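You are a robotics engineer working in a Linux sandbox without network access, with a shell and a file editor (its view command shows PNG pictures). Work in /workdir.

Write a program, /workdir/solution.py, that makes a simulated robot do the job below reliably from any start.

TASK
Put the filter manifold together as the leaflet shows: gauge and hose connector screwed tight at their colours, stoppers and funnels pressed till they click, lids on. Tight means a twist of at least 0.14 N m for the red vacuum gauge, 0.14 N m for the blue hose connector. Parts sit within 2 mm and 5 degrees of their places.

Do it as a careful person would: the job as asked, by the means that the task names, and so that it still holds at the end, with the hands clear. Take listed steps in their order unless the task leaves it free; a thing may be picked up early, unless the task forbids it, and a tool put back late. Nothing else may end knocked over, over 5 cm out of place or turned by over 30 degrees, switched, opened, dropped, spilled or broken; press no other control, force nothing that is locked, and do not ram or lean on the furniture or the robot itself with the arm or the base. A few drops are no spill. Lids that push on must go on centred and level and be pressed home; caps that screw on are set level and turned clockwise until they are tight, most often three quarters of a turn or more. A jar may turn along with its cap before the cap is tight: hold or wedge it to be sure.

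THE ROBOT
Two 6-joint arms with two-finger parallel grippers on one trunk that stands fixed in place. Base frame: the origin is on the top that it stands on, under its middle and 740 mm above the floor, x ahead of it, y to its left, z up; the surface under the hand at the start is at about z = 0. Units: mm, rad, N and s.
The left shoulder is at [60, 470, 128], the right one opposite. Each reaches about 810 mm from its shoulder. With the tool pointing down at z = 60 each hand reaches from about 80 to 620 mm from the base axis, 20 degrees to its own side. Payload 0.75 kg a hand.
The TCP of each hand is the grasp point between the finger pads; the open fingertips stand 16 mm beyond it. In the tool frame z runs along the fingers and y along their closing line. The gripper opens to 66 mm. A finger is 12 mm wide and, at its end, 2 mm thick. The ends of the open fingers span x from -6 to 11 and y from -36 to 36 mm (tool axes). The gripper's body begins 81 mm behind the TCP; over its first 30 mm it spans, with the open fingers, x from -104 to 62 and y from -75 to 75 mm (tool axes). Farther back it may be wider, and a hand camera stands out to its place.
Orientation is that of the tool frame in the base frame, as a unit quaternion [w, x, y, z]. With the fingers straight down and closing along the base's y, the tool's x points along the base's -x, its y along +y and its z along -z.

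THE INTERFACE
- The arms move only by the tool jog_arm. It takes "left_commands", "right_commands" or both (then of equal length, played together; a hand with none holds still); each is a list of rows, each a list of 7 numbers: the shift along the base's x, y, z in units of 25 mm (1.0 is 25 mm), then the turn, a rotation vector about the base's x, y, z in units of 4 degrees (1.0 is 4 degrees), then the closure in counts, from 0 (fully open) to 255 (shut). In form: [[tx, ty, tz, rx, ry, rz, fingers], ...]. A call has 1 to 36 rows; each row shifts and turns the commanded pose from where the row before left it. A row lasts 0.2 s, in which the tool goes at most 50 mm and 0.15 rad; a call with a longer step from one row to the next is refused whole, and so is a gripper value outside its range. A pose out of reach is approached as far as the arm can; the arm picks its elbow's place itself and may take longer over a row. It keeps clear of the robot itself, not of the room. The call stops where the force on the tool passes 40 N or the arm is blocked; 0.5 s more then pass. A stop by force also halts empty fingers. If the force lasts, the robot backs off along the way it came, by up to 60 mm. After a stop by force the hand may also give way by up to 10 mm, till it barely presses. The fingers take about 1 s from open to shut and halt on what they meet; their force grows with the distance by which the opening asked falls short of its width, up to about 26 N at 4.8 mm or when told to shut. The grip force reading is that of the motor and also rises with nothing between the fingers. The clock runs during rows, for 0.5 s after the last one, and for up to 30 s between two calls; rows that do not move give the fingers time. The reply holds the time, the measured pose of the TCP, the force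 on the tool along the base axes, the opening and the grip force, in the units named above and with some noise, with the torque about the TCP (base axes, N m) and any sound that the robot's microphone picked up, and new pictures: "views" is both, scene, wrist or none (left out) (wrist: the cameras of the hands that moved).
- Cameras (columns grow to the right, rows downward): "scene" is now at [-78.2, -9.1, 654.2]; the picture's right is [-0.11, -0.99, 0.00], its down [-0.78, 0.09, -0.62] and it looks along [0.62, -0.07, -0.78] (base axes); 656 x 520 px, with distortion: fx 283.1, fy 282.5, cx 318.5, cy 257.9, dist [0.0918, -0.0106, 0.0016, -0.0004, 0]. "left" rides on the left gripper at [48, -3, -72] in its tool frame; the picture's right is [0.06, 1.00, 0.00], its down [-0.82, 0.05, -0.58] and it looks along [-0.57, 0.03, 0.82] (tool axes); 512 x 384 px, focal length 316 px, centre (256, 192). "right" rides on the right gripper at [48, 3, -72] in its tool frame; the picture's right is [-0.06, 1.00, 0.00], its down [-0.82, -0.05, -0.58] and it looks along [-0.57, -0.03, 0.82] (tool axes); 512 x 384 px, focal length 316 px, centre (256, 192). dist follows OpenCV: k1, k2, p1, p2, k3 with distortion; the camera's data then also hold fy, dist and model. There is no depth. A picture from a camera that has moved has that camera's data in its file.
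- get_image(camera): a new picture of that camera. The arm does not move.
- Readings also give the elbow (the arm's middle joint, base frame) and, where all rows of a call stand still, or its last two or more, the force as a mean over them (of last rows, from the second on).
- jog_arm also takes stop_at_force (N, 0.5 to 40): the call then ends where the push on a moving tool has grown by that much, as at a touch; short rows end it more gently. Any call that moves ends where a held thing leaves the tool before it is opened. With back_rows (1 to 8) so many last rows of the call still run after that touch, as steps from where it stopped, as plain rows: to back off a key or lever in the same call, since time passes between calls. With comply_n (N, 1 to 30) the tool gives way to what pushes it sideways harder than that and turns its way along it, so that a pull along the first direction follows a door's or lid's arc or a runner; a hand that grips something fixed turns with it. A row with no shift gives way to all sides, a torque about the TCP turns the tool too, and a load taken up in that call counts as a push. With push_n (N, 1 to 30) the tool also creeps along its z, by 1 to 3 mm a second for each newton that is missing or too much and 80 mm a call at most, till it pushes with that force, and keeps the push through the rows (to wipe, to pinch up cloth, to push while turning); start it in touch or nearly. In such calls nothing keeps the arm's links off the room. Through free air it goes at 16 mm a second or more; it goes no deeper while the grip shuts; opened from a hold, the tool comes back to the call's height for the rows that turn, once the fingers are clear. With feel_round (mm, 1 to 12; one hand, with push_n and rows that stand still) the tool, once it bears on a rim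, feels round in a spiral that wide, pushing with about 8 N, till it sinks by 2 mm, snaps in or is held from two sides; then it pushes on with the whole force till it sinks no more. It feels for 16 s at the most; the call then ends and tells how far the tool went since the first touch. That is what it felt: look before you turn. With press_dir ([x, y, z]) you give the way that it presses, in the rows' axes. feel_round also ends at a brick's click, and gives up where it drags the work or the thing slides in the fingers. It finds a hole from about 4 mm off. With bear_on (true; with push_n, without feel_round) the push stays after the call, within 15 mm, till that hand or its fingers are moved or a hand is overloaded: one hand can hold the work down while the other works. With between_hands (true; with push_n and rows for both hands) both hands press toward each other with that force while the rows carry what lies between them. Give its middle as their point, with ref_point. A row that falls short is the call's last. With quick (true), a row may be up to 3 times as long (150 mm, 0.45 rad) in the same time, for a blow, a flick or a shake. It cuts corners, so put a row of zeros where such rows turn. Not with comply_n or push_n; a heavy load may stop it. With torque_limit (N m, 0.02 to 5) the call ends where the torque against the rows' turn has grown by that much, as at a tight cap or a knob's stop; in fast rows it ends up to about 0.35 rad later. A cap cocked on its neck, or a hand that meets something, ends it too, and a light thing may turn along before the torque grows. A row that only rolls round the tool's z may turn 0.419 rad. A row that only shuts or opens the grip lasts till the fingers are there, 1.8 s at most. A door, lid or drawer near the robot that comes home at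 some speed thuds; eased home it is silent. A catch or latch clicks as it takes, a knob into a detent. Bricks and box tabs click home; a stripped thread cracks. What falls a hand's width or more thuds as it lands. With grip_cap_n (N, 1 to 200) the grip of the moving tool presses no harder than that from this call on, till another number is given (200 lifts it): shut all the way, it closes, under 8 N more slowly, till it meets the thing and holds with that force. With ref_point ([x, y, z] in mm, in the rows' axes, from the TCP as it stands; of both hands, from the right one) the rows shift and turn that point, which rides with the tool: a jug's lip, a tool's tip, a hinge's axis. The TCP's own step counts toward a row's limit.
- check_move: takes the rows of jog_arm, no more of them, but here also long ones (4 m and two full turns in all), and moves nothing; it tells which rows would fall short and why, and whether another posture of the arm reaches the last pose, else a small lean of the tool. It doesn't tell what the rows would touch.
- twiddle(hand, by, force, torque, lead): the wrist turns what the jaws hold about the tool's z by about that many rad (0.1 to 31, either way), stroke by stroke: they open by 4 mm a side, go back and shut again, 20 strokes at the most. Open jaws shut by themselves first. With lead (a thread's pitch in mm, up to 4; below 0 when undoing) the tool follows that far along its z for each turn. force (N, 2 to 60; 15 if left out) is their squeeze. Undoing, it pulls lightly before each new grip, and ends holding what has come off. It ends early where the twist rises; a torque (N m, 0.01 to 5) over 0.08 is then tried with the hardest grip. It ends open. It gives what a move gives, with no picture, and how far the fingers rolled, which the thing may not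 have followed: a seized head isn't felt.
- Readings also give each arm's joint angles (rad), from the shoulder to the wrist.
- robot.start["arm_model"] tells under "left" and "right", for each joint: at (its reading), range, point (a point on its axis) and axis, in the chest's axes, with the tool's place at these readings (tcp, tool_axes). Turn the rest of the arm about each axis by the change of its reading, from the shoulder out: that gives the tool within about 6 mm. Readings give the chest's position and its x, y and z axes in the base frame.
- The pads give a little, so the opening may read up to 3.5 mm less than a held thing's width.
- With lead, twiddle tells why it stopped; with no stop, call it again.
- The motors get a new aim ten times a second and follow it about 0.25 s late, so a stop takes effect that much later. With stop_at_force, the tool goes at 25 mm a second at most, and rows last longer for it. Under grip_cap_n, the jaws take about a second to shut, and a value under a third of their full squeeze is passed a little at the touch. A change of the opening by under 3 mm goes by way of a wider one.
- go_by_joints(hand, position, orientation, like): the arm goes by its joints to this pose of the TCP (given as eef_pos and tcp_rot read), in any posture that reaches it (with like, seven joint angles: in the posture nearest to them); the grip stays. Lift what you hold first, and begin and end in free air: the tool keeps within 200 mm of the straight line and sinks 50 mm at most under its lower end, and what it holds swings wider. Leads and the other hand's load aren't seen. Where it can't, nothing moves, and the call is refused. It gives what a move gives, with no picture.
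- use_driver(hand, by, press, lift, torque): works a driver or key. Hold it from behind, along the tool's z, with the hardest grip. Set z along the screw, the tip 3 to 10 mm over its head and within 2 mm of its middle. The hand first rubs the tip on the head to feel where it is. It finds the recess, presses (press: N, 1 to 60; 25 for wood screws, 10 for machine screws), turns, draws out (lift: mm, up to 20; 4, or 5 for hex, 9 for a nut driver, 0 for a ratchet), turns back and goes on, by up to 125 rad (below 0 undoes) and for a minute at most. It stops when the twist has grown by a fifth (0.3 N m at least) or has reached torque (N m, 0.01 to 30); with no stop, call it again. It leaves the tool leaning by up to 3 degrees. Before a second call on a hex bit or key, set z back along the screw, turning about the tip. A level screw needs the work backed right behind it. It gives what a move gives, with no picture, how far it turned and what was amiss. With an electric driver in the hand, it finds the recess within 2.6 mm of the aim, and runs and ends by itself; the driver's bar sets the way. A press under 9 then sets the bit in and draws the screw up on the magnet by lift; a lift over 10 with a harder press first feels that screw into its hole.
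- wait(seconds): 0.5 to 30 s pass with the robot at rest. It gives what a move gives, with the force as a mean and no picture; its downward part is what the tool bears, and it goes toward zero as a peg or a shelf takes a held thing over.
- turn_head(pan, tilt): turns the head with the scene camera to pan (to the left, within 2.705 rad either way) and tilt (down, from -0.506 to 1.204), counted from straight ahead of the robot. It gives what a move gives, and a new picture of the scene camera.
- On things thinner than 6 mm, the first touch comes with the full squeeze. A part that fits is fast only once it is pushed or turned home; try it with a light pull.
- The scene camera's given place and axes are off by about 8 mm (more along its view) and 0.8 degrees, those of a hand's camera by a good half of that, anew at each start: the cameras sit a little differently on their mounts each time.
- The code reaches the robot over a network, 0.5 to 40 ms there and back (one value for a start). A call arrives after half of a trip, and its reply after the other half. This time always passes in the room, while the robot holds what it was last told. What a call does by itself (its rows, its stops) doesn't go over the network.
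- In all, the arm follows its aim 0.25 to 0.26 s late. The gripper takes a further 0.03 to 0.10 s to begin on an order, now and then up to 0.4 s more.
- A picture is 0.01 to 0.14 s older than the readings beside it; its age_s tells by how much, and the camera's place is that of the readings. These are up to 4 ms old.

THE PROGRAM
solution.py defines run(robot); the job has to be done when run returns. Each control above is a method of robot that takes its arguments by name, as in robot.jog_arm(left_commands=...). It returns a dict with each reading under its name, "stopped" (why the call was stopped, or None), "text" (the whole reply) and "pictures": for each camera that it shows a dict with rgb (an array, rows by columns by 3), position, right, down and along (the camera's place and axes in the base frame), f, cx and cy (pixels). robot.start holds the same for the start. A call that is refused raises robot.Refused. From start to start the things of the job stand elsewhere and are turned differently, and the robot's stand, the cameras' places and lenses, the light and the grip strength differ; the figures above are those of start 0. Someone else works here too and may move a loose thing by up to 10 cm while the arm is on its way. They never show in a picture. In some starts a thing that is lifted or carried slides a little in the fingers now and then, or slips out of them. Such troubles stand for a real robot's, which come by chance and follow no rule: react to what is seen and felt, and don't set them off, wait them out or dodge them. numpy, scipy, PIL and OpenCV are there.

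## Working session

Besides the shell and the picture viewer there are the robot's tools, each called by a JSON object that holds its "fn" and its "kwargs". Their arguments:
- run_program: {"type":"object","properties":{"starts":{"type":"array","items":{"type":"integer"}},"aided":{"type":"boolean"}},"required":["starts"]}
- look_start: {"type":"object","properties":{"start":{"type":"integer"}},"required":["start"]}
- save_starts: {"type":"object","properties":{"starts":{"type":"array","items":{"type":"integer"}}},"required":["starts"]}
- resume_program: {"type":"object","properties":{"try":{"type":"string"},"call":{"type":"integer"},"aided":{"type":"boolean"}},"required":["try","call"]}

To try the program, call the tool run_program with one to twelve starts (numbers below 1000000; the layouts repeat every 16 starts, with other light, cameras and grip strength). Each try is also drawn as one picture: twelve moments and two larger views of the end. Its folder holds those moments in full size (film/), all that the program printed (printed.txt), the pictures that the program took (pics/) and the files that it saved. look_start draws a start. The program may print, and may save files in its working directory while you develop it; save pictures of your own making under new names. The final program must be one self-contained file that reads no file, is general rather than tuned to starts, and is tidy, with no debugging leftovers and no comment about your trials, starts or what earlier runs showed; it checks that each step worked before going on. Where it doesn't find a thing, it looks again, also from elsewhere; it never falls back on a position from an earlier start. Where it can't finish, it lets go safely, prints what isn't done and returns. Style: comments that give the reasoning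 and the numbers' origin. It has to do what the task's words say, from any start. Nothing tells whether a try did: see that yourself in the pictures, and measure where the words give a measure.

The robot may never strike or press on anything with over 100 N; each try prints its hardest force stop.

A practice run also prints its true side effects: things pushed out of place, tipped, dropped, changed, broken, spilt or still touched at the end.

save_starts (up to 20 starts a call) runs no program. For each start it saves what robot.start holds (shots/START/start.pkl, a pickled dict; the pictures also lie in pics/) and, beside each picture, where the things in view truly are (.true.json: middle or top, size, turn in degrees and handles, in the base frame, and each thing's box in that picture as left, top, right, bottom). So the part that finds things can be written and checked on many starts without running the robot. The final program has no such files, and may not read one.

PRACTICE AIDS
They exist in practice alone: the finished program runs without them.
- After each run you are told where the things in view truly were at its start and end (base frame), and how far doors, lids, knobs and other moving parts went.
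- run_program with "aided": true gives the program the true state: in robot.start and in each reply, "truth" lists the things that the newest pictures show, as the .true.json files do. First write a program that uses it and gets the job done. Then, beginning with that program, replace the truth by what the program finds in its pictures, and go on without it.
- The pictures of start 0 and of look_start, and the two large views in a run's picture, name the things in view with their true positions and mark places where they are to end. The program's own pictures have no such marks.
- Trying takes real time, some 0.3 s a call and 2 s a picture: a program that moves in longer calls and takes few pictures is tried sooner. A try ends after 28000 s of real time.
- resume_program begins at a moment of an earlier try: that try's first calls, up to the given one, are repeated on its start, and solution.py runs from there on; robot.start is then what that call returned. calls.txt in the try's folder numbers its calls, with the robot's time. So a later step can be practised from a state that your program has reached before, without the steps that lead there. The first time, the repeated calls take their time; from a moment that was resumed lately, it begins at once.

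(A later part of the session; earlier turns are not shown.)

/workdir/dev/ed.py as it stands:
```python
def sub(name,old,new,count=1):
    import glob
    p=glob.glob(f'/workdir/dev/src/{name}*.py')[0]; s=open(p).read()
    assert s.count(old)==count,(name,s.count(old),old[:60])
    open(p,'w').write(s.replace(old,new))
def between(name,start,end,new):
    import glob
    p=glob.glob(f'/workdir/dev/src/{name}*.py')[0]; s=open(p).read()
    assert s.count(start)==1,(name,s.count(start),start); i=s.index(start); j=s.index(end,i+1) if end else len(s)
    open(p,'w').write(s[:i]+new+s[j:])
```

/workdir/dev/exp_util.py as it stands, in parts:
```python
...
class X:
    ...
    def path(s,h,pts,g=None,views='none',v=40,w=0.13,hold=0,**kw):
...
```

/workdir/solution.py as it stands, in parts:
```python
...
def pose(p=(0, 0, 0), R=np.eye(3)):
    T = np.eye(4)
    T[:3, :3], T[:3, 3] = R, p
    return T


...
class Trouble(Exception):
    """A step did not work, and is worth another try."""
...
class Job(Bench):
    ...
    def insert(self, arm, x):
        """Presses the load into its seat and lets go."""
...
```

```bash
cd /workdir && cat dev/src/70_job* 2>/dev/null || cat src/70_job*
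```

```text
# ---------------------------------------------------------------- the job

TURNS = rad(np.arange(0, 360, 15))
# Tilts of the fingers against a part's axis: to stand it up, to lay it down, and to take it by its bottom.
TILTS, ACROSS, UNDER = (rad(np.r_[t, -t[t % 180 > 0]]) for t in np.split(np.arange(0, 181, 10), [8, 13]))
TIGHT, FIRM = 0.14, 0.25                          # N m: as asked, and as aimed for; at 0.5 the manifold would slide
LATCH_PUSH = 24                                   # N as read, at which pressing for a click ends; a latch takes 2 to 7

Move = namedtuple("Move", "arm part tilt")


class Job(Bench):
    def __init__(self, robot):
        super().__init__(robot)
        self.latched = dict.fromkeys(CUP_X + (-PORT_X, PORT_X), 0)
        self.tight = set()
        self.todo = [(kind, x) for kind in KINDS for x in SEATS[kind]]
        self.strayed = False                       # whether a part may have gone somewhere unseen

    # ---- choosing

    def best_posture(self, arm, options, opening, solids, enough, least):
        """Of (item, the tool's poses for it), the least cost and its item."""
        costs = []
        for item, poses in options:
            qs = list(itertools.takewhile(lambda q: q is not None, map(arm.solve, poses)))
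            if len(qs) == len(poses) and np.ptp(qs, axis=0).max() < 0.6:
                costs.append((self.effort(arm, qs), (item, qs)))

        def penalty(option):
            qs, width = option[1], min(opening, OPEN)
            return (crowding(min(self.clearance(arm, q, width, solids) for q in qs), enough, least)
                    + max(cramp(arm, q, width) for q in qs))
        cost, best = best_of(costs, penalty)
        return cost, best and best[0]

    def pick_options(self, arm, part, tilt):
        """The least cost of gripping a loose part with this tilt, and the tool's pose for it in the part's frame."""
        lowest = apply(part.pose, SHAPES[part.kind].points)[:, 2].min()
        tray = cylinders(pose(part.middle() * (1, 1, 0)), [(80, -9, min(lowest, 6))])
        poses = [levelled(part.pose) @ hold(part.kind, turn, tilt) for turn in TURNS]
        options = [(inv(part.pose) @ T, (T, backed(T, 45), shifted(T, 30 * UP))) for T in poses]
        least = -3 if lowest > 45 else 1.5        # on the manifold the fingertips may have to rest on a rim
        return self.best_posture(arm, options, grip_of(part.kind, tilt).width + 14, np.r_[self.solids(part), tray],
                                 8, least)

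    def place_options(self, arm, load, seat, *but):
        """The least cost of bringing a load down onto a seat, and the seat turned about its axis to suit."""
        seats = [seat @ pose(R=rot(0, 0, turn)) for turn in TURNS]
        options = [(S, (T, shifted(T, (KINDS[load.kind].entry + 40) * UP), backed(T, 40)))
                   for S, T in zip(seats, seats @ inv(load.pose))]
        return self.best_posture(arm, options, grip_of(load.kind, load.tilt()).width + 12, self.solids(*but), 6, -3)

    def placings(self, kind, seat, tilts, *but):
        """(cost, arm, tilt) of the ways to set a part down. A slanted hand reaches farther but is less sure."""
        return [(self.place_options(arm, Part(kind, inv(hold(kind, 0, tilt))), seat, *but)[0]
                 + ((abs(tilt) - angle(seat[:3, 2], UP)) / 0.35) ** 2, arm, tilt)
                for arm in self.arms for tilt in tilts]

    def best_move(self, parts, placings):
        """The cheapest way to take up one of these parts for one of these placings."""
        return best_of([(cost, Move(arm, part, tilt)) for cost, arm, tilt in placings for part in parts],
                       lambda move: self.pick_options(*move)[0])

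    def free_places(self):
        """A few places on the bare table, as near to both arms as may be."""
        self.head_view(*GLANCES[0])
        bare = TABLE[::5, ::5][self.bare[::5, ::5] > 45]
        bare = bare[distances(bare + 25 * UP, self.solids()[1:]) > 70]
        places = []
        for place in sorted(bare, key=lambda p: max(norm(p - arm.shoulder) for arm in self.arms)):
            if len(places) < 6 and all(norm(place - other) > 85 for other in places):
                places.append(place)
        return places

    def plan(self, parts, seat):
        """The next move, and where on the table it ends if the part had better be gripped anew on its way."""
        kind = parts[0].kind
        # The hand's camera leans 35 degrees more than the fingers. Once it looks upward, the seat is out of its sight.
        placings = [(cost + 4 * (tilt > rad(55)), arm, tilt)
                    for cost, arm, tilt in self.placings(kind, seat, TILTS, *parts)]
        best = (*self.best_move(parts, placings), None)
        note("plan direct %.1f" % best[0], best[1] and (best[1].arm.side, best[1].part.pose[:3, 3].round(), round(np.degrees(best[1].tilt))))
        overturned = [part for part in parts if angle(part.pose[:3, 2], UP) > OVERTURNED]
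        if best[0] > 7 and overturned != parts:
            places = self.free_places()
            # Upright; or else lying the right way round for an arm to stand it up. Each has its toll.
            rests = [(lying(kind, place, 0, 0), TILTS, 3) for place in places]
            rests += [(lying(kind, place, rad(lean), turn), ACROSS, 6) for place in places for turn in TURNS[::3]
                      for lean in KINDS[kind].leans[:1] if best[0] > 12]
            onward = [(toll + self.best_move([Part(kind, rest)], placings)[0], rest, tilts)
                      for rest, tilts, toll in rests]
            for later, rest, tilts in sorted(onward, key=lambda way: way[0]):
                if later < best[0] - 0.5:
                    cost, move = self.best_move(parts, self.placings(kind, rest, tilts, *parts))
                    note("plan by", rest[:3, 3], "%.1f + %.1f" % (cost, later), move and (move.arm.side, round(np.degrees(move.tilt))))
                    best = min(best, (cost + later, move, rest), key=lambda b: b[0])
        if best[1] is None and KINDS[kind].bottom:
            grips = [((np.pi - abs(tilt)) ** 2, arm, tilt) for arm in self.arms for tilt in UNDER]
            best = (*self.best_move(parts, grips), None)
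        if best[1] is None:
            self.loose.remove(parts[0])           # it may have been seen wrongly
            raise Trouble("no way to grip a %s" % kind)
        return best[1:]

    # ---- handling

    def close_in(self, arm, T):
        """Takes the open hand the last 18 mm along its fingers. It never backs up, which would unsettle the joints."""
        for distance in (9, 4, 0.5):
            if (inv(arm.tool()) @ T)[2, 3] > distance + 0.7:
                arm.creep(backed(T, distance))
        note("  closed in", gap(T, arm.tool()) * DEG, arm.force)

    def holds(self, arm, width):
        return -6 < arm.width - width < 3         # the pads give by up to 3.5 mm

    def pick(self, arm, part, tilt):
        grip, width = self.pick_options(arm, part, tilt)[1], grip_of(part.kind, tilt).width
        note("pick", part.kind, arm.side, "tilt %.0f" % np.degrees(tilt))
        if grip is None:
            raise Trouble("no way to grip the %s" % part.kind)
        arm.spread(width + 14)
        self.travel(arm, arm.solve(backed(part.pose @ grip, 45)), rest=2, views="wrist")
        seen = self.see_part(arm, part, 2, 0.03)
        if seen:
            arm.glide(backed(part.pose @ grip, 18), speed=20, rest=2, views="wrist")
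            seen = self.see_part(arm, part, 1, 0.015)
        self.loose.remove(part)                   # from here on it is either in the hand or must be found again
        if not seen:
            raise Trouble("the %s is not where it was" % part.kind)
        self.close_in(arm, part.pose @ grip)
        arm.grip(0)
        note("  gripped", arm.width)
        if not self.holds(arm, width):
            raise Trouble("the fingers missed the %s" % part.kind)
        self.load = Part(part.kind, inv(grip))

    def lift(self, arm):
        arm.glide(shifted(arm.tool(), 30 * UP), speed=12, rest=2, views="wrist")
        self.see_load(arm)

    def offer(self, giver, q):
        """Notes a hand that holds its load out for the other one as an obstacle, and returns the load as a part."""
        self.other_hand = [np.r_[ball[:3], UP, ball[3], ball[3]] for ball in balls(giver, q, giver.width)]
        part = Part(self.load.kind, giver.true(q)[0] @ self.load.pose)
        part.cov = part.doubt(3, 0.02)            # as far as the two arms' calibrations may differ
        return part

    def turn_over(self, giver, seat):
        """Passes a load that is held by its bottom to the other hand, high over the table and top first."""
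        taker, load, solids = self.arms[giver is self.arms[0]], self.load, self.solids()
        _, _, tilt = min(self.placings(load.kind, seat, TILTS[abs(TILTS) < 0.6]),
                         key=lambda way: (way[1] is not taker, way[0]))
        options = []
        places = itertools.product((230, 330), (-100, 0, 100))       # between the arms, above a finished stack
        for (x, y), turn, lean, spin in itertools.product(places, (60, 90, 120), (60, 90), TURNS[::2]):
            R = rot(0, 0, taker.sign * rad(turn)) @ rot(0, rad(lean), 0) @ rot(0, 0, spin)
            qs = [giver.solve(backed(pose((x, y, 310), R) @ inv(load.pose), back)) for back in (0, 60)]
            if all(q is not None for q in qs):
                options.append((self.effort(giver, qs), qs[0]))
        q = best_of(options, lambda q: self.pick_options(taker, self.offer(giver, q), tilt)[0]
                    + crowding(self.clearance(giver, q, giver.width, solids, load), 30, 20))[1]
        self.other_hand = []
        self.travel(giver, q, rest=2, views="wrist")
        self.see_load(giver)
        part = self.offer(giver, giver.q)
        self.loose, self.load, self.busy = self.loose + [part], None, None
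        try:
            self.pick(taker, part, tilt)
        except (Trouble, Jolt):
            self.withdraw(taker, park=True)
            self.loose, self.load, self.busy = [p for p in self.loose if p is not part], load, giver
            raise
        finally:
            self.other_hand = []
        load = self.load
        self.withdraw(giver, park=True)
        self.load, self.busy = load, taker

    def lower(self, arm, seat, entry, push, floor, clicked=lambda: False):
        """Lowers the load in short steps onto a seat, with which it must be lined up from `entry` mm above.

        It ends at the height `floor`, at a click, or when the force reading has grown to `push`. Returns the height.
        """
        T, point, guided = seat @ inv(self.load.pose), self.load.pose[:3, 3], False
        idle = 4.5                                # what friction alone reads on the way down; more in some postures
        for _ in range(45):
            miss = arm.miss(T, point)[0]
            height = -miss[2]
            if height > entry + 3:
                idle = max(idle, min(arm.force[2], 9))
            force = arm.force[2] - idle + 4.5
            note("    lower", -miss * DEG, arm.force, self.sounds)
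            # A step errs by about 1 mm, which is more than some seats allow. So it waits for a good one.
            astray = norm(miss[:2]) > 1.1 and entry - 1.5 < height < entry + 6
            limit = push if height < entry - 3 else min(push + 2, 13)     # a part on its seat's rim is not forced
            if clicked() or (height < floor and not astray) or force > limit:
                break
            if force > 6.5:
                if height < entry - 3 and not guided:
                    # The seat knows best by now; steering against it would lever the stopper out of its latch.
                    T, guided = shifted(arm.tool(), -height * UP), True
                arm.lean(T, 0.5 if astray else 3.5, point)
            else:
                step = np.clip((height - entry) / 4, 0.2, 1) if astray else np.clip((height - entry - 3) / 2, 2.5, 7)
                arm.creep(shifted(T, np.clip(floor - 1, height - step, height) * UP), point)
        # Easing off a little keeps the hand from springing down when it opens; pulling would undo a latch.
        if force > 10:
            arm.lean(arm.tool(), 0.7 * (7 - force), point)
            note("    ease", -arm.miss(T, point)[0] * DEG, arm.force, self.sounds)
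        return height

    def withdraw(self, arm, park=False):
        """Lets go, and backs off along the fingers."""
        self.load = None
        arm.grip(arm.width + 14)
        arm.glide(backed(arm.tool(), 60 if park else 40), speed=12)
        if park:
            self.park(arm)

    def put_down(self, arm, rest):
        """Sets the load down on the table."""
        kind, rest = self.load.kind, self.place_options(arm, self.load, rest)[1]
        if rest is None:
            raise Trouble("no way to put the %s down" % kind)
        self.travel(arm, arm.solve(shifted(rest @ inv(self.load.pose), 35 * UP)), rest=2, views="wrist")
        self.see_load(arm)
        arm.glide(shifted(rest @ inv(self.load.pose), 16 * UP), speed=10, rest=2)
        self.lower(arm, rest, 2, 7, -3)
        part = Part(kind, arm.tool() @ self.load.pose)
        part.cov = part.doubt(2, 0.03)
        self.loose.append(part)
        self.withdraw(arm)

    def set_aside(self):
        """Puts the load on the table: standing if the grip allows it, or else lying."""
        arm, load, places = self.busy, self.load, self.free_places()
        rests = [(0, lying(load.kind, place, np.pi * (load.tilt() > OVERTURNED), 0)) for place in places]
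        rests += [(8, lying(load.kind, place, rad(lean), turn))
                  for place in places for turn in TURNS[::3] for lean in KINDS[load.kind].leans[:1]]
        rest = best_of(rests, lambda rest: self.place_options(arm, load, rest)[0])[1]
        if rest is None:
            raise Trouble("no room to put the %s down" % load.kind)
        self.put_down(arm, rest)

    def seat(self, kind, x):
        return pose((x, 0, KINDS[kind].seat))

    def is_over(self, T, kind, x, within, above):
        """Whether a pose in the base frame is this near to a seat's axis, and no higher above the seat than this."""
        off = (inv(self.calibration.manifold @ self.seat(kind, x)) @ T)[:3, 3]
        return norm(off[:2]) < within and -10 < off[2] < above

    def clicks(self, x):
        """How many latches hold in the stack at x. Each snaps as it takes, and pops if it lets go."""
        self.latched[x] += self.sounds.count("snap") - self.sounds.count("pop")
        self.sounds.clear()
        return self.latched[x]

    def line_up(self, arm, x):
        """Brings the load over its seat, measuring both on the way. Returns the seat as it seems from there."""
        kind = self.load.kind
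        seat = self.place_options(arm, self.load, self.calibration.manifold @ self.seat(kind, x))[1]
        if seat is None:
            raise Trouble("no way to bring the %s over its seat" % kind)
< truncated lines 267-302 >
...= pose(np.r_[held[:2, 3], k.seat], held[:3, :3])
        else:
            if self.is_over(held, kind, x, 30, k.entry + 10):
                self.lift(arm)
            seat = self.line_up(arm, x)
        wants_click = self.clicks(x) < k.latches
        # A base or a frit slides in by its weight. Held to the end, it would lever the stopper out of its latch.
        floor = dict(base=-6 if inside else 8, frit=k.entry + 0.5).get(kind, -6)
        try:
            height = self.lower(arm, seat, k.entry, LATCH_PUSH if wants_click else k.push, floor,
                                lambda: wants_click and self.clicks(x) >= k.latches)
        finally:
            self.calibration.unsettle(2.5, 0.012)
        if not -5 < height < max(k.entry - 2, floor + 1.3):
            raise Trouble("the %s misses its seat" % kind)
        self.fitted[kind, x] = Part(kind, self.seat(kind, x))
        self.withdraw(arm)
        note("  released", self.sounds, self.latched[x])

    def inspect(self, kind, x):
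        """Looks at a seat from the side, where height shows well. Returns the part there, in the seat's frame."""
        fitted, M = self.fitted.get((kind, x)), None
        for turn in (20, -50, 80):
            point = apply(self.calibration.manifold @ self.seat(kind, x), KINDS[kind].top.height * 0.6 * UP)
            arm = self.nearest_arm(point)
            if not self.look_from(arm, point, 200, turn * arm.sign, 25):
                continue
            M = self.see_manifold(arm, fitted)
            if M is None:
                self.calibration.unsettle(6, 0.03)
                continue
            view = self.screened(arm, fitted)
            part = Part(kind, M @ self.seat(kind, x))
            note("VIEW", view, arm.side, "inspect", kind, part.pose, view.screens)
            # Guided by its seat, or else askew; the latter has to be plain to see.
            fits = [view.fit(part.model(pose()), shifted(part.pose, rise * UP), part.doubt(shift, lean))
                    for rise, shift, lean in ((1, (.5, .5, 2), .008), (4, 3, .1))]
            fit = fits[fits[1].quality > fits[0].quality + 0.08]
            note("inspect", kind, x, ["%.2f" % f.quality for f in fits], "colour %.2f" % colouring(view, kind, fit.pose),
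                 [(inv(part.pose) @ f.pose)[:3, 3].round(1) for f in fits], ["%.1f" % np.degrees(angle(f.pose[:3, 2], UP)) for f in fits])
            if (credit(view, kind, fit) > 0.45 and fit.pose[2, 3] > part.pose[2, 3] - 2.5
                    and (kind != "frit" or shows_side(view, fit.pose))):
                return Part(kind, inv(part.pose) @ fit.pose)
        if M is None:
            self.find_manifold_again()
            raise Trouble("the manifold has moved")
        return None

    # ---- screwing

    def stroke(self, arm, kind, x, tilt):
        """The tool's poses for one clockwise stroke, 0.06 rad apart so that the torque's rise is caught in time.

        Upright, only the wrist rolls. A port too far off for that needs a tilted hand, which swings round it.
        """
        port = pose(apply(self.calibration.manifold @ self.seat(kind, x), 2.8 * UP))
        half = 0.72 if tilt else 2.4
        return [port @ wrench_hold(kind, bearing(port[:3, 3] - arm.shoulder) + turn, tilt)
                for turn in np.arange(half, -half - 0.01, -0.06)]

    def stroke_cost(self, arm, kind, x, tilt):
        poses = self.stroke(arm, kind, x, tilt)
        qs = [arm.solve(T) for T in poses[::4] + [backed(poses[len(poses) // 2], 40)]]
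        if any(q is None for q in qs):
            return np.inf
        solids = self.solids(self.fitted[kind, x])
        room = min(self.clearance(arm, q, KINDS[kind].top.width + 14, solids) for q in qs)
        return self.effort(arm, qs) / 3 + crowding(room, 5, 0) + (tilt > 0) * 2 + (tilt / 0.2) ** 2

    def tighten(self, arm, idle):
        """Rolls on in small steps, and returns how high the twist got over what free turning reads."""
        most = 0
        for _ in range(10):
            arm.send([arm.aim - (0, 0, 0, 0, 0, 0.025 * arm.sign)], rest=2)
            most = max(most, arm.twist - idle)
            note("    tighten q6 %.3f twist %.2f" % (arm.q[5], arm.twist), arm.width, self.sounds)
            if most > FIRM:
                break
        return most

    def screw(self, kind, x):
        """Turns a part that rests in its port till it is tight. Home is a good three turns down."""
        options = [(self.stroke_cost(arm, kind, x, tilt), (arm, tilt))
                   for arm in self.arms for tilt in rad([0, 7, 11, 15, 20, 25])]
        cost, (arm, tilt) = min(options, key=lambda o: o[0])
        note("screw", kind, arm.side, "tilt %.0f cost %.1f" % (np.degrees(tilt), cost))
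        if cost == np.inf:
            raise Trouble("no way to turn the %s" % kind)
        poses, opening = self.stroke(arm, kind, x, tilt), KINDS[kind].top.width + 14
        first = poses[0][:3, 3]

        def aligned():
            """A stroke's poses and joint readings, for where the manifold shows now."""
            self.see_manifold(arm, self.fitted[kind, x])
            poses = self.stroke(arm, kind, x, tilt)
            # A tilted hand drags the port by some 4 mm a stroke, so it leads it back toward where it was at first.
            back = (first - poses[0][:3, 3]).clip(-4, 4) * (tilt > 0)
            poses = [shifted(T, back * k / len(poses)) for k, T in enumerate(poses)]
            qs = [arm.solve(T) for T in poses]
            if any(q is None for q in qs):
                raise Trouble("the port has slid out of reach")
            return poses, qs
        middle = len(poses) // 2
        arm.spread(opening)
        self.travel(arm, arm.solve(backed(poses[middle], 40)), rest=2, views="wrist")
        poses, qs = aligned()
        arm.glide(backed(poses[middle], 18), speed=10, rest=2)
        self.close_in(arm, poses[middle])
        idle, twists = [0.06], [0, 0]             # what the wrist's own friction reads, and what each stroke reached
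        for count in range(int(32 / (0.06 * len(poses))) + 1):       # five turns at the most
            arm.move(qs[(len(qs) if count else middle) - 1::-2], rest=2, views="wrist")
            poses, qs = aligned()
            arm.creep(poses[0], (0, 0, 10))
            note("  stroke", count, gap(poses[0], arm.tool()) * DEG, arm.force)
            arm.grip(0)
            self.calibration.unsettle(*((2.5, 0.018) if tilt else (1.5, 0.008)))
            if not self.holds(arm, KINDS[kind].top.width):
                raise Trouble("the fingers missed the %s" % kind)
            # A hand that last moved up goes on rising as it turns, and would draw the part out before the thread takes.
            arm.glide(shifted(arm.tool(), -1.5 * UP), speed=8, rest=1)
            try:
                arm.move([arm.q + q - qs[0] for q in qs[1:]], rest=1, torque_limit=0.12)
                stopped = arm.twist > 0.15
                idle += [arm.twist] * (not stopped)
            except Jolt:
                stopped = True
            note("    turned to %.2f twist %.2f" % (arm.q[5], arm.twist), gap(poses[-1], arm.tool()) * DEG, arm.force, arm.width, arm.reply["stopped"], self.sounds)
            twists.append(self.tighten(arm, np.median(idle)) if stopped else 0)
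            arm.grip(opening)
            # Weak fingers slip a little short of the aim. A hand that merely binds reads as much, but not every time.
            if twists[-1] > FIRM or min(twists[-3:]) > 1.25 * TIGHT:
                self.tight.add(kind)
                break
            if stopped:
                arm.anchor()
        arm.glide(backed(arm.tool(), 25), speed=12)
        arm.move([self.raised(arm, arm.q, 150)], speed=15)
        arm.anchor()

    # ---- the steps

    def fetch(self, kind, x):
        """Takes up a part for a seat; or only brings it nearer, if it has to be gripped anew."""
        parts = [part for part in self.loose if part.kind == kind]
        askew = [part for part in parts if self.is_over(part.pose, kind, x, 25, 45)]
        move, rest = self.plan(askew or parts, self.calibration.manifold @ self.seat(kind, x))
        self.pick(*move)
        if not askew or rest is not None:
            self.lift(move.arm)
        if rest is not None:
            self.put_down(move.arm, rest)

    def check(self, kind, x, cures):
        """Whether the part on this seat is home. If it is not, the cure is begun."""
        seen, k = self.inspect(kind, x), KINDS[kind]
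        if seen is None:
            del self.fitted[kind, x]
            self.strayed = True
            return False
        # Of the 2 mm and 5 degrees allowed, 40 % are left for the camera's errors, unless cures have not helped.
        lenient = next(cures) > 2
        height, share = seen.pose[2, 3], 1 if lenient else 0.6
        play = 3 if kind != "lid" else 2 if lenient else 1.5         # all but lids are centred by being down
        centred = norm(seen.pose[:2, 3]) < play and angle(seen.pose[:3, 2], UP) < rad(5 * share)
        if kind in ("base", "frit") and self.clicks(x) < 1:
            height -= 1.5                         # the stopper has popped up; pressing the funnel will drive it home
        note("check", self.clicks(x), k.latches)
        if kind in THREADED and centred and height < 6.5:
            if kind in self.tight and height < 2 * share:
                return True
            self.screw(kind, x)
        elif centred and height < 2 * share and (lenient or self.clicks(x) >= k.latches):
            return True
        else:
            del self.fitted[kind, x]
            seen.pose = self.calibration.manifold @ self.seat(kind, x) @ seen.pose
            seen.cov = seen.doubt(0.7, 0.01)
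            self.loose.append(seen)
        return False

    def back_off(self, arm):
        """Brings an arm into free air, and takes stock of what it holds."""
        arm.send([], rest=5)
        if self.load is not None and not self.holds(arm, grip_of(self.load.kind, self.load.tilt()).width):
            self.load = None                      # it has slipped out
        if self.load is None and arm.closure == 255:
            arm.grip(arm.width + 12)
        with contextlib.suppress(Jolt):
            arm.glide(shifted(arm.tool(), 30 * UP) if self.load else backed(arm.tool(), 30), speed=10)
        arm.move([self.raised(arm, arm.q, arm.tool()[2, 3] + 20)], speed=15)
        arm.anchor()

    def recover(self, kind, x):
        """After a trouble, a part that is no longer in the hand may be on its seat; the next look will tell."""
        self.strayed = True
        if self.busy:
            self.shunned.append(self.goal)
            over_seat = self.is_over(self.busy.tool(), kind, x, 35, 170)
            try:
                self.back_off(self.busy)
            finally:
                if over_seat and self.load is None:
                    self.fitted[kind, x] = Part(kind, self.seat(kind, x))
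                    self.loose = [part for part in self.loose if not self.is_over(part.pose, kind, x, 25, 45)]

    def advance(self, kind, x, cures):
        """Does the next thing for one seat, whatever the state of affairs. Whether its part is seen to be home."""
        note("TRY")
        seat = self.calibration.manifold @ self.seat(kind, x)
        if (kind, x) in self.fitted:
            return self.check(kind, x, cures)
        if self.load is None:
            if kind in self.lacking() and (self.strayed or all(part.kind != kind for part in self.loose)):
                self.search(kind)
            self.strayed = False
            self.fetch(kind, x)
        elif self.load.tilt() > OVERTURNED:
            self.turn_over(self.busy, seat)
        elif self.place_options(self.busy, self.load, seat)[0] > 30:
            self.set_aside()                      # it sits oddly in the fingers, or it is the other arm's turn
        else:
            self.insert(self.busy, x)
        return False

    def fit(self, kind, x):
        """Works on one seat till its part is home. If it fails again and again, the part is gripped anew."""
        cures, self.shunned = itertools.count(1), []
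        for troubles in range(12):
            try:
                if troubles:
                    self.recover(kind, x)
                    if self.load is not None and troubles % 3 == 0:
                        self.set_aside()
                        self.loose.pop()          # it may have been seen wrongly, so it is looked at afresh
                if any(self.advance(kind, x, cures) for _ in range(24)):
                    self.clicks(x)
                    return
                break
            except (Trouble, Jolt, self.robot.Refused) as trouble:
                note("TROUBLE", kind, x, repr(trouble))
                print("Trying again: %s" % trouble)
        raise Failure("the %s will not go home" % kind)

    def begin(self):
        for _ in range(3):
            try:
                for arm in self.arms:
                    arm.anchor()
                    self.park(arm)
                return self.survey()
            except (Trouble, Jolt, self.robot.Refused) as trouble:
                note("TROUBLE", "begin", 0, repr(trouble))
                print("Trying again: %s" % trouble)
        raise Failure("the manifold and its surroundings can't be made out")

    def work_off(self):
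        while self.todo:
            # The seat farthest from the parts comes first, since a tilted hand needs the room over the nearer ones.
            kind = self.todo[0][0]
            source = np.mean([part.middle() for part in self.loose if part.kind == kind] or [0 * UP], 0)
            x = max((x for other, x in self.todo if other == kind),
                    key=lambda x: norm(apply(self.calibration.manifold, (x, 0, 0)) - source))
            note("STEP", kind, x, "clock", (self.busy or self.arms[0]).reply["clock"])
            self.fit(kind, x)
            self.todo.remove((kind, x))

    def assemble(self):
        self.begin()
        self.work_off()
        self.todo = [("lid", x) for x in CUP_X]   # a last look: a lid that is still home shows that its stack is
        self.work_off()

    def stand_clear(self):
        """Puts down what may still be held, and takes the hands away."""
        for troubles in range(3):
            with contextlib.suppress(Trouble, Jolt, self.robot.Refused):
                if self.busy and (troubles or self.todo):
                    self.back_off(self.busy)
                if self.load is not None:
                    self.set_aside()
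                if self.busy:
                    self.park(self.busy)
                return
        print("The hands could not be taken clear.")


def run(robot):
    job = Job(robot)
    try:
        job.assemble()
    except Failure as failure:
        print("Stopped:", failure)
    finally:
        job.stand_clear()
        print("Not done: " + ", ".join(kind for kind, _ in job.todo) if job.todo else "The manifold is assembled.")
```

```bash
cd /workdir && sed -n 258,325p dev/src/70_job.py; cat dev/src/25_parts.py
```

```text
        self.sounds.clear()
        return self.latched[x]

    def line_up(self, arm, x):
        """Brings the load over its seat, measuring both on the way. Returns the seat as it seems from there."""
        kind = self.load.kind
        seat = self.place_options(arm, self.load, self.calibration.manifold @ self.seat(kind, x))[1]
        if seat is None:
            raise Trouble("no way to bring the %s over its seat" % kind)
        seat = inv(self.calibration.manifold) @ seat

        def above(M, height):
            return shifted(M @ seat @ inv(self.load.pose), (KINDS[kind].entry + height) * UP)
        self.travel(arm, arm.solve(above(self.calibration.manifold, 38)), rest=2, views="wrist")
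        seen = self.see_load(arm)
        M = self.see_manifold(arm)
        if M is None:
            # A big load hides the manifold; from beside it, it shows if it is still there.
            over = above(self.calibration.manifold, 60)
            inward = unit((arm.shoulder - over[:3, 3]) * (1, 1, 0))
            for pull, side in itertools.product((10, 60), (-70, 70)):
                q = arm.solve(shifted(over @ pose((0, side, 0)), pull * inward))
                if M is None and q is not None and self.clearance(arm, q, arm.width, self.solids(), self.load) > 12:
                    self.travel(arm, q, rest=2, views="wrist")
                    M = self.see_manifold(arm)
            if M is None:
                self.find_manifold_again()
                M = self.calibration.manifold
            self.travel(arm, arm.solve(above(M, 38)), rest=2, views="wrist")
            self.see_load(arm)
        arm.glide(above(M, 20), speed=10, rest=2, views="wrist")
        if not (self.see_load(arm) or seen):
            raise Trouble("the %s does not show in the fingers" % kind)
        closer = self.see_manifold(arm)
        return (M if closer is None else closer) @ seat

    def insert(self, arm, x):
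        """Presses the load into its seat and lets go."""
        kind, held = self.load.kind, arm.tool() @ self.load.pose
        k = KINDS[kind]
        # A part that is straight in its seat only needs pressing home. Frits and lids have play, so they are set anew.
        inside = (kind not in ("frit", "lid") and self.is_over(held, kind, x, 2.2, k.entry - 1.5)
                  and angle(held[:3, 2], UP) < rad(4))
        if inside:
            seat = pose(np.r_[held[:2, 3], k.seat], held[:3, :3])
        else:
            if self.is_over(held, kind, x, 30, k.entry + 10):
                self.lift(arm)
            seat = self.line_up(arm, x)
        wants_click = self.clicks(x) < k.latches
        # A base or a frit slides in by its weight. Held to the end, it would lever the stopper out of its latch.
        floor = dict(base=-6 if inside else 8, frit=k.entry + 0.5).get(kind, -6)
        try:
            height = self.lower(arm, seat, k.entry, LATCH_PUSH if wants_click else k.push, floor,
                                lambda: wants_click and self.clicks(x) >= k.latches)
        finally:
            self.calibration.unsettle(2.5, 0.012)
        if not -5 < height < max(k.entry - 2, floor + 1.3):
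            raise Trouble("the %s misses its seat" % kind)
        self.fitted[kind, x] = Part(kind, self.seat(kind, x))
        self.withdraw(arm)
        note("  released", self.sounds, self.latched[x])

    def inspect(self, kind, x):
        """Looks at a seat from the side, where height shows well. Returns the part there, in the seat's frame."""
        fitted, M = self.fitted.get((kind, x)), None
        for turn in (20, -50, 80):
            point = apply(self.calibration.manifold @ self.seat(kind, x), KINDS[kind].top.height * 0.6 * UP)
# ---------------------------------------------------------------- the parts

# The diameter that is gripped, where that is on the axis, and how far the fingertips go past it.
Grip = namedtuple("Grip", "width height depth")
# top, bottom: the grip for fitting it, and the one for when it lies upside down.
# seat: the height of its bottom over the table when it is home.
# entry: how much higher it may first meet its seat; with a frit, tilted fingertips do so first.
# push: the force reading that shows it to be down; latches: how many must have clicked in its stack by then.
# leans: in degrees, how it lies when it has fallen over; bulk: cylinders (radius, from z, to z) that hold it.
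# marks: its coloured pieces (tint, from z, to z, the share of their picture that surely shows the tint).
Kind = namedtuple("Kind", "top bottom seat entry push latches leans bulk marks")
KINDS = dict(                                      # in the leaflet's order
    gauge=Kind(Grip(42, 33, 6), Grip(17.4, 14, 3), 52.7, 9.3, 8, 0, (90, 55),
               [(9, 0, 22), (21, 22, 42)], [("red", 23, 42, .03)]),
    connector=Kind(Grip(25.6, 19, 5), Grip(25.6, 15, 4), 51.8, 10.2, 8, 0, (90, 70, 110),
                   [(5, 0, 51), (13, 11, 26)], [("blue", 11, 26, .85), ("amber", 0, 10, .3)]),
    stopper=Kind(Grip(36, 22, 3.5), Grip(29.1, 6, 3.5), 61.7, 13, 9, 1, (75,),
                 [(15, 0, 15), (18, 15, 25)], [("blue", 0, 25, .8)]),
    base=Kind(Grip(52, 45, 6), Grip(9.8, 12, 6), 60.7, 26.5, 9, 0, (60,),
              [(5, 0, 25), (18, 25, 34), (26, 34, 50.5)], [("white", 0, 51, .1)]),
    frit=Kind(Grip(44, 7.5, 2.5), None, 106.5, 7, 7, 0, (), [(22, 0, 9)], [("white", 0, 9, .3)]),
    funnel=Kind(Grip(57.6, 66, 6), Grip(60, 7, 5), 103.5, 8, 9, 2, (90,), [(30, 0, 78)], [("amber", 0, 78, .25)]),
    lid=Kind(Grip(15.8, 18.5, 5), Grip(60, 7, 4), 174.2, 6.8, 9, 2, (145,),
             [(30, 0, 9.5), (8, 9, 25)], [("dark", 10, 25, .5)]))
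SEATS = dict({kind: CUP_X for kind in KINDS}, gauge=(-PORT_X,), connector=(PORT_X,))
THREADED = dict(gauge=31, connector=19)           # where they are gripped for screwing
OVERTURNED = rad(125)                             # fingers that are tilted more against its axis hold its bottom


def grip_of(kind, tilt):
    return KINDS[kind].bottom if abs(tilt) > OVERTURNED else KINDS[kind].top


class Part:
    """A part and its pose: in the base frame if loose, in the tool's if held, in the manifold's if fitted."""

    def __init__(self, kind, T, cov=None):
        self.kind, self.pose, self.cov = kind, T, cov

    def model(self, T=None):
        return [(SHAPES[self.kind], self.pose if T is None else T)]

    def middle(self):
        return apply(self.pose, KINDS[self.kind].top.height * UP)

    def tilt(self):
        """Of the fingers that hold it, against its axis."""
        return angle(self.pose[:3, 2], -UP)

    def doubt(self, shift, turn):
        return doubt(shift, turn, self.middle() - self.pose[:3, 3])


def lying(kind, place, lean, turn):
    """The pose of a part that rests at a place, with its axis leaning toward the compass direction `turn`."""
    R = rot(0, 0, turn) @ rot(0, lean, 0)
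    middle = np.mean(KINDS[kind].marks[0][1:3]) * R[:, 2]          # of its main colour, by which it is found
    return pose(np.r_[(place - middle)[:2], place[2] - (SHAPES[kind].points @ R[2]).min()], R)
```

```bash
cd /workdir && cat dev/src/40_arm.py; cat dev/build.py; ls runs* tries* 2>/dev/null | tail -40
```

```text
# ---------------------------------------------------------------- the arms

# Link lengths, from robot.start["arm_model"]. The upper arm stands BEND off its joint's zero.
UPPER_ARM, BEND, FOREARM, HAND = 305.94, 0.1974, 300.0, 199.7
OPEN = 66.0
# Joint ranges with some room to spare. The wrist stays bent one way, clear of where its two rolls line up.
LOWEST = np.array([-2.9, -1.7, 0.15, -2.6, 0.3, -2.9])
HIGHEST = np.array([2.9, 1.15, 3.0, 2.6, 2.12, 2.9])
# Friction keeps a joint behind its command by about this, rising and falling; refined as the arm moves.
TRAIL = np.array([[2.5, 10, 3, 3, 2, 3], [-2.5, -10, -11, -2, -4, -3]]) * 1e-3
# Sag and friction of the shoulder grow with the weight's lever, here in lengths of the upper arm.
SAG = np.outer((-0.014, -0.030), (0, 1, 0, 0, 0, 0))
UNSTUCK = np.array([2, 20, 20, 2, 2, 2]) * 1e-3   # a joint that has gone this far is surely sliding
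# The joints' stiffness in N mm per rad, from the lag and the force when the fingers press on the table.
STIFFNESS = np.array([60, 240, 230, 20, 85, 10]) * 1e3
# In a fine move these errors count alike: sideways, height, tilt, and roll, which round parts hardly mind.
CARE = np.array([0.2, 0.2, 1.5, 0.01, 0.01, 0.06])
PADS = (TIP_X, 0, 10)                             # where the fingers hold things, in the tool frame


class Jolt(Exception):
    """A move did not run to its end."""


class Arm:
    """One arm: its true pose as far as it is known, and moves that allow for the joints' friction."""

    def __init__(self, robot, side, sounds):
        self.robot, self.side, self.sounds = robot, side, sounds
        self.sign = 1 if side == "left" else -1
        self.mirror = np.diag([1.0, -self.sign, 1, 1])       # the left arm mirrors the right one
        self.shoulder = np.array([60.0, 470 * self.sign, 128])
        # The column is 65 mm in radius, and the robot keeps its hand at least 23 mm off it.
        self.pedestal = cylinders(pose(self.shoulder * (1, 1, 0)), [(105, 0, 25), (65 + 23, 0, 160)])
        # What the calibration finds: the joints' zero errors, the stand's pose, the camera's pose on the hand.
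        self.offsets, self.stand = np.zeros(6), pose(self.shoulder)
        self.read(robot.start)
        self.mount = inv(self.read_pose) @ camera_pose(robot.start["pictures"][side])
        self.aim, self.heading, self.trail = self.q.copy(), np.zeros(6), TRAIL.copy()
        self.closure = 0

    def read(self, reply):
        self.reply = reply
        self.q = np.delete(reply[self.side + "_joint angles"], 2)        # the third reading is no joint
        self.read_pose = pose(reply[self.side + "_eef_pos"], from_quaternion(reply[self.side + "_tcp_rot"]))
        self.width = reply[self.side + "_width"]
        self.sounds += str(reply.get("heard", "")).replace(",", " ").split()
        self.force = np.array(reply.get(self.side + "_mean force", reply[self.side + "_ft_force"]))
        self.twist = -self.read_pose[:3, 2] @ reply[self.side + "_torque"]      # against a clockwise turn

    def chain(self, q, stand):
        """The tool's pose, the joints' axes and a point on each axis."""
        waist = rot(0, 0, q[0])
        elbow = waist @ [np.sin(q[1] + BEND), 0, np.cos(q[1] + BEND)] * UPPER_ARM
        fore = waist @ rot(0, q[1] + q[2], 0)
        wrist = elbow + fore[:, 2] * FOREARM
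        rolled = fore @ rot(0, 0, q[3])
        R = rolled @ rot(0, q[4], 0) @ rot(0, 0, q[5])
        axes = np.array([UP, waist[:, 1], waist[:, 1], fore[:, 2], rolled[:, 1], R[:, 2]])
        frame = stand @ self.mirror
        return (frame @ pose(wrist + R[:, 2] * HAND, R) @ self.mirror, -self.sign * axes @ frame[:3, :3].T,
                apply(frame, [0 * UP, 0 * UP, elbow, wrist, wrist, wrist]))

    def nominal(self, q):
        return self.chain(q, pose(self.shoulder))[0]

    def true(self, q):
        return self.chain(q + self.offsets, self.stand)

    def tool(self):
        """The tool's true pose. The pose reading is finer than the joint readings, so it is the one corrected."""
        return self.true(self.q)[0] @ inv(self.nominal(self.q)) @ self.read_pose

    def jacobian(self, q, point):
        _, axes, points = self.true(q)
        return np.c_[cross(axes, point - points), axes].T

    def solve(self, T):
        """The joint readings at which the tool truly has this pose, or None."""
        T = self.mirror @ inv(self.stand) @ T @ self.mirror
        wrist = T[:3, 3] - T[:3, 2] * HAND
        d = norm(wrist)
        if not 170 < d < UPPER_ARM + FOREARM - 6:
            return None
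        slope = np.arctan2(norm(wrist[:2]), wrist[2])
        upper = slope - np.arccos((UPPER_ARM ** 2 + d * d - FOREARM ** 2) / (2 * UPPER_ARM * d)) - BEND
        fore = slope + np.arccos((FOREARM ** 2 + d * d - UPPER_ARM ** 2) / (2 * FOREARM * d))
        waist = np.arctan2(wrist[1], wrist[0])
        W = rot(0, -fore, 0) @ rot(0, 0, -waist) @ T[:3, :3]
        q = np.array([waist, upper, fore - upper, np.arctan2(W[1, 2], W[0, 2]), np.arccos(W[2, 2].clip(-1, 1)),
                      np.arctan2(W[2, 1], -W[2, 0])]) - self.offsets
        return q if (q > LOWEST).all() and (q < HIGHEST).all() else None

    def line(self, A, B):
        """Joint readings along the straight way from pose A to pose B, or None."""
        d = gap(B, A)
        count = int(max(norm(d[:3]) / 20, norm(d[3:]) / 0.1)) + 1
        qs = [self.solve(nudge(A, d * (k + 1) / count)) for k in range(count)]
        if all(q is not None for q in qs) and abs(np.diff(qs, axis=0)).max(initial=0) < 0.5:
            return qs

    def send(self, aims, speed=40.0, rest=0, **options):
        """Commands these joint values in turn, at up to `speed` mm a row, and rests for some rows."""
        rows = []
        for aim in aims:
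            for count in itertools.count(1):
                poses = [self.nominal(q) for q in np.linspace(self.aim, aim, count + 1)]
                steps = [gap(B, A) for A, B in zip(poses, poses[1:])]
                if all(norm(d[:3]) <= speed and norm(d[3:]) <= 0.14 for d in steps):
                    break
            rows += [[*map(float, np.r_[d[:3] / 25, d[3:] / rad(4)]), self.closure] for d in steps]
            self.aim = np.array(aim)
        rows += [[0] * 6 + [self.closure]] * rest
        while rows:
            extra = {name: value for name, value in options.items() if name != "views" or len(rows) <= 36}
            self.read(self.robot.jog_arm(**{self.side + "_commands": rows[:36]}, **extra))
            rows = rows[36:]
            if self.reply["stopped"] or "out of reach" in self.reply["text"]:
                self.aim, self.heading = self.q.copy(), np.zeros(6)      # the robot now commands what it measures
                raise Jolt(self.reply["stopped"] or "out of reach")

    def trails(self, q):
        return self.trail + SAG * (np.sin([q[1] + BEND, q[1] + q[2], q[1] + q[2] + q[4]]) @ (1, 0.55, 0.2))

    def move(self, qs, **options):
        """Goes through these joint readings. A joint that turns round or goes far is led by its trail."""
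        lead, last, turned, aims = self.aim - self.q, self.q, self.q, []
        for q in qs:
            way = np.sign(q - last) * (abs(q - last) > 5e-4)             # less is within the readings' step
            reverses = (way != 0) & (way != self.heading)
            turned, self.heading = np.where(reverses, last, turned), np.where(reverses, way, self.heading)
            lead = np.where(reverses | (abs(q - turned) > 0.03), np.where(self.heading > 0, *self.trails(q)), lead)
            last = np.where(way != 0, q, last)
            aims.append(last + lead)
        self.send(aims, **options)
        # Only an arm that has come to rest, and is not held back by what it turns, shows its trail.
        if options.get("rest") and "torque_limit" not in options:
            for row, expected, way in zip(self.trail, self.trails(self.q), (1, -1)):
                ran = (self.heading == way) & ((self.q - turned) * way > UNSTUCK)
                row += 0.25 * ran * (self.aim - self.q - expected).clip(-0.01, 0.01)

    def glide(self, T, **options):
        qs = self.line(self.tool(), T)
        if qs is None:
            raise Jolt("no straight way")
        self.move(qs, **options)

    def miss(self, T, point):
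        """What a point of the tool lacks of pose T, and how it follows the joints."""
        tool = self.tool()
        return gap(T @ pose(point), tool @ pose(point)), self.jacobian(self.q, apply(tool, point))

    def creep(self, T, point=PADS, **options):
        """A fine move toward pose T, in which one point of the tool matters most.

        The shoulder sticks over 15 mm at the tool when it turns round, and the elbow over 5 mm. So
        they rather stand still, and the wrist takes up the error with a slight tilt.
        """
        miss, J = self.miss(T, point)
        miss, J = miss / CARE, J / CARE[:, None]
        steps = [np.linalg.lstsq(J * (1, a, b, 1, 1, 1), miss, rcond=None)[0] for a in (1, 0) for b in (1, 0)]
        step = min(steps, key=lambda d: norm(J @ d - miss) ** 2 + (d * self.heading < -5e-4) @ (0, 3, 2, 0, 0, 0))
        self.move([self.q + step], **{"speed": 8, "rest": 1, **options})

    def lean(self, T, force, point=PADS, **options):
        """Presses straight down by so much harder, and steers sideways toward pose T so as not to bend the work.

        A command that merely lies deeper would push sideways as well, since the joints give unequally.
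        """
        miss, J = self.miss(T, point)
        steer = np.linalg.solve(J, miss * (0.6, 0.6, 0, 0.4, 0.4, 0))
        self.send([self.aim + steer - force * J[2] / STIFFNESS], **{"speed": 5, "rest": 2, **options})

    def anchor(self):
        """Rows only shift the command; this sets it outright, so that it is known. For free air."""
        aim = self.q + self.trails(self.q).mean(0)
        T = self.nominal(aim)
        self.read(self.robot.go_by_joints(hand=self.side, like=np.insert(self.q, 2, 0).tolist(),
                                          position=T[:3, 3].tolist(), orientation=to_quaternion(T[:3, :3])))
        self.aim, self.heading = aim, np.zeros(6)

    def spread(self, opening):
        """Sets the opening that the next rows ask for."""
        self.closure = int(round(255 * (1 - min(opening, OPEN) / OPEN)))

    def grip(self, opening):
        self.spread(opening)
        self.send([], rest=3)
        self.send([], rest=1)                     # the gripper may be up to half a second late

    def view(self):
        """What the hand's camera shows now, with the fingers blanked out."""
        if self.side not in (self.reply.get("pictures") or {}):
            self.read(self.robot.get_image(camera=self.side))
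        tool = self.tool()
        view = View(self.reply["pictures"][self.side], tool @ self.mount)
        view.hidden = view.shadow(moved(fingers(self.width), tool), 5)
        return view


# ---------------------------------------------------------------- calibration

class Calibration:
    """A Kalman filter over the errors of both arms and the head camera, and over the manifold's pose.

    Each arm has 18 numbers: joint zeros, camera mount and stand. Then come six for the head camera
    and six for the manifold, which serves as the calibration target.
    """
    FIRST = dict(left=0, right=18)
    HEAD, PLACE = np.s_[36:42], np.s_[42:48]
    FLAT = np.array([1, 1, 0.02, 0.02, 0.02, 1])                 # the manifold stands flat on the table

    def __init__(self, arms):
        self.arms, self.head, self.manifold = arms, pose(), None
        arm = [.025, .01, .01, .05, .025, .04] + [5, 5, 6] + [.01] * 3 + [1, 1, 2.5, .006, .006, .001]
        self.cov = np.diag(np.array(arm * 2 + [8, 8, 12] + [.014] * 3 + [1] * 6) ** 2)

    def put_manifold(self, T, shift, turn):
        self.manifold = flattened(T)
        self.cov[self.PLACE], self.cov[:, self.PLACE] = 0, 0
        self.unsettle(shift, turn)

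    def unsettle(self, shift, turn):
        """The manifold is light, so it may have slid whenever it was touched."""
        self.cov[self.PLACE, self.PLACE] += doubt(shift * self.FLAT[:3], turn * self.FLAT[3:])

    def effect(self, view, point, arm=None, rides=False):
        """How each error seems to move a thing at `point`, which stands still or rides with the hand."""
        J = np.zeros((6, 48))
        camera = -lever(point - view.pose[:3, 3])
        if arm is None:
            J[:, self.HEAD] = camera @ np.kron(np.eye(2), (view.pose @ inv(self.head))[:3, :3])
            return J
        i = self.FIRST[arm.side]
        J[:, i + 6:i + 12] = camera @ np.kron(np.eye(2), arm.tool()[:3, :3])
        if not rides:
            J[:, i:i + 6], J[:, i + 12:i + 18] = -arm.jacobian(arm.q, point), -lever(point - arm.shoulder)
        return J

    def measure(self, view, model, T, J, noise, least, hidden=None):
        """Fits a model that is expected at T and, if the fit is good, learns from where it shows."""
        cov = J @ self.cov @ J.T
        cov = cov + np.diag(cov.diagonal()) * 0.05 ** 2 + noise      # J itself is off by some 5 %
        fit = view.fit(model, T, cov, hidden)
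        if fit.quality < least or fit.count < 30:  # a scrap of outline suits anything
            return None
        gain = self.cov @ J.T @ np.linalg.inv(cov)
        d = gain @ gap(fit.pose, T)
        self.cov = self.cov - gain @ (cov - fit.cov) @ gain.T
        for arm in self.arms:
            joints, mount, stand = d[self.FIRST[arm.side]:][:18].reshape(3, 6)
            arm.offsets, arm.mount, arm.stand = arm.offsets + joints, nudge(arm.mount, mount), nudge(arm.stand, stand)
        self.head = nudge(self.head, d[self.HEAD])
        if self.manifold is not None:
            self.manifold = nudge(self.manifold, d[self.PLACE])
        return fit

    def see_fingers(self, arm):
        view, tool = arm.view(), arm.tool()
        bows = view.shadow(moved(fingers(arm.width)[1::2], tool), 12)        # only the wedges are exact
        return self.measure(view, fingers(arm.width)[::2], tool, self.effect(view, tool[:3, 3], arm, True),
                            doubt(0.2, 0.003), 0.85, bows)

    def see_manifold(self, view, model, arm=None):
        """Returns the manifold's pose as it seems from this view, which is what counts for a hand near by."""
        J = self.effect(view, self.manifold[:3, 3], arm)
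        J[:, self.PLACE] = np.eye(6)
        # What no calibration explains: 0.5 mm and 0.15 degrees at the hand.
        noise = doubt(0.5, 0.003, view.pose[:3, 3] - self.manifold[:3, 3])
        return self.measure(view, model, self.manifold, J, noise, 0.5)


"""build.py: dev/sol.py only | build.py final | build.py dev [testfile]"""
import ast,glob,sys
src=''.join(open(f).read() for f in sorted(glob.glob('/workdir/dev/src/*.py')))
def stripped(src):
    drop=set()
    for n in ast.walk(ast.parse(src)):
        if isinstance(n,ast.Expr) and isinstance(n.value,ast.Call) and getattr(n.value.func,'id','')=='note': drop|=set(range(n.lineno,n.end_lineno+1))
    out=''.join(l for i,l in enumerate(src.splitlines(True),1) if i not in drop); ast.parse(out); assert 'note(' not in out and 'DEG' not in out
    return out
PRE="__name__='sol'\nimport os,sys; os.environ['OMP_NUM_THREADS']=os.environ['OPENBLAS_NUM_THREADS']='1'; sys.path.insert(0,'/workdir/dev')\n"
open('/workdir/dev/sol.py','w').write(src+"\n\nDEG=np.array([1,1,1,57.3,57.3,57.3])\ndef note(*a): pass\n")
if len(sys.argv)>1:
    if sys.argv[1]=='final': open('/workdir/solution.py','w').write(stripped(src))
    else:
        opts=dict(a.split('=') for a in sys.argv[2:])
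        extra=open(f'/workdir/dev/{opts["test"]}.py').read() if 'test' in opts else ''
        extra+="\nRESUME=%r\n"%('/workdir/runs/%s/ck_%s.pkl'%tuple(opts['resume'].split(':')) if 'resume' in opts else None)
        open('/workdir/solution.py','w').write(PRE+src+"\n\n"+extra+"\n\n"+open('/workdir/dev/devtail.py').read())
022_start112
022_start113
022_start114
022_start115
022_start116
022_start117
022_start118
022_start119
022_start120
022_start121
022_start122
022_start123
023_start101
023_start114
023_start116
023_start118
023_start119
023_start120
023_start123
023_start134
023_start135
023_start98
024_start136
024_start137
024_start138
024_start139
024_start140
024_start141
024_start142
024_start143
024_start144
024_start146
024_start150
024_start151
025_start100
025_start115
025_start118
025_start141
025_start151
025_start92
```

```bash
cd /workdir && python - <<'E'
import sys; sys.path.insert(0,'dev')
from ed import sub
sub('70_job', '''        # Of the 2 mm and 5 degrees allowed, 40 % are left for the camera's errors, unless cures have not helped.
        lenient = next(cures) > 2
        height, share = seen.pose[2, 3], 1 if lenient else 0.6
''', '''        # Of the 2 mm and 5 degrees allowed, 40 % are left for the camera's errors, unless cures have not helped.
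        # A frit is hard to take out again, and one that rides on its base's rim is 6 degrees off; so there it is 20 %.
        lenient = next(cures) > 2
        height, share = seen.pose[2, 3], 1 if lenient else 0.8 if kind == "frit" else 0.6
''')
sub('70_job','raise Trouble("the manifold has moved")','raise Trouble("the manifold does not show where it was")')
E
python dev/build.py final && python dev/lint.py; awk 'length>120' solution.py; wc -l solution.py; sed -n 1,60p solution.py
```

```text
once: []
unused in move {'row'}
1885 lines
1884 solution.py
"""Puts the filter manifold together.

Units are mm, rad and N. Poses are 4 x 4 matrices in the base frame. A small motion is six
numbers: a shift, then a turn about the origin of the thing that moves, both along the base axes.
"""
import contextlib
import functools
import itertools
from collections import namedtuple

import cv2
import numpy as np

rad = np.radians
norm = np.linalg.norm
UP = np.array([0.0, 0.0, 1.0])


# ---------------------------------------------------------------- poses

def unit(v):
    return v / (norm(v, axis=-1, keepdims=True) + 1e-12)


def cross(a, b):
    return a[..., [1, 2, 0]] * b[..., [2, 0, 1]] - a[..., [2, 0, 1]] * b[..., [1, 2, 0]]


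def rot(*vector):
    return cv2.Rodrigues(np.array(vector, float))[0]


def rotvec(R):
    return cv2.Rodrigues(R)[0].ravel()


def angle(a, b):
    return float(np.arccos(np.clip(unit(a) @ unit(b), -1, 1)))


def pose(p=(0, 0, 0), R=np.eye(3)):
    T = np.eye(4)
    T[:3, :3], T[:3, 3] = R, p
    return T


def inv(T):
    return pose(-T[:3, 3] @ T[:3, :3], T[:3, :3].T)


def apply(T, P):
    return np.asarray(P, float) @ T[:3, :3].T + T[:3, 3]


def nudge(T, d):
    return pose(T[:3, 3] + d[:3], rot(*d[3:]) @ T[:3, :3])


def gap(A, B):
    """The small motion that takes B to A."""
```

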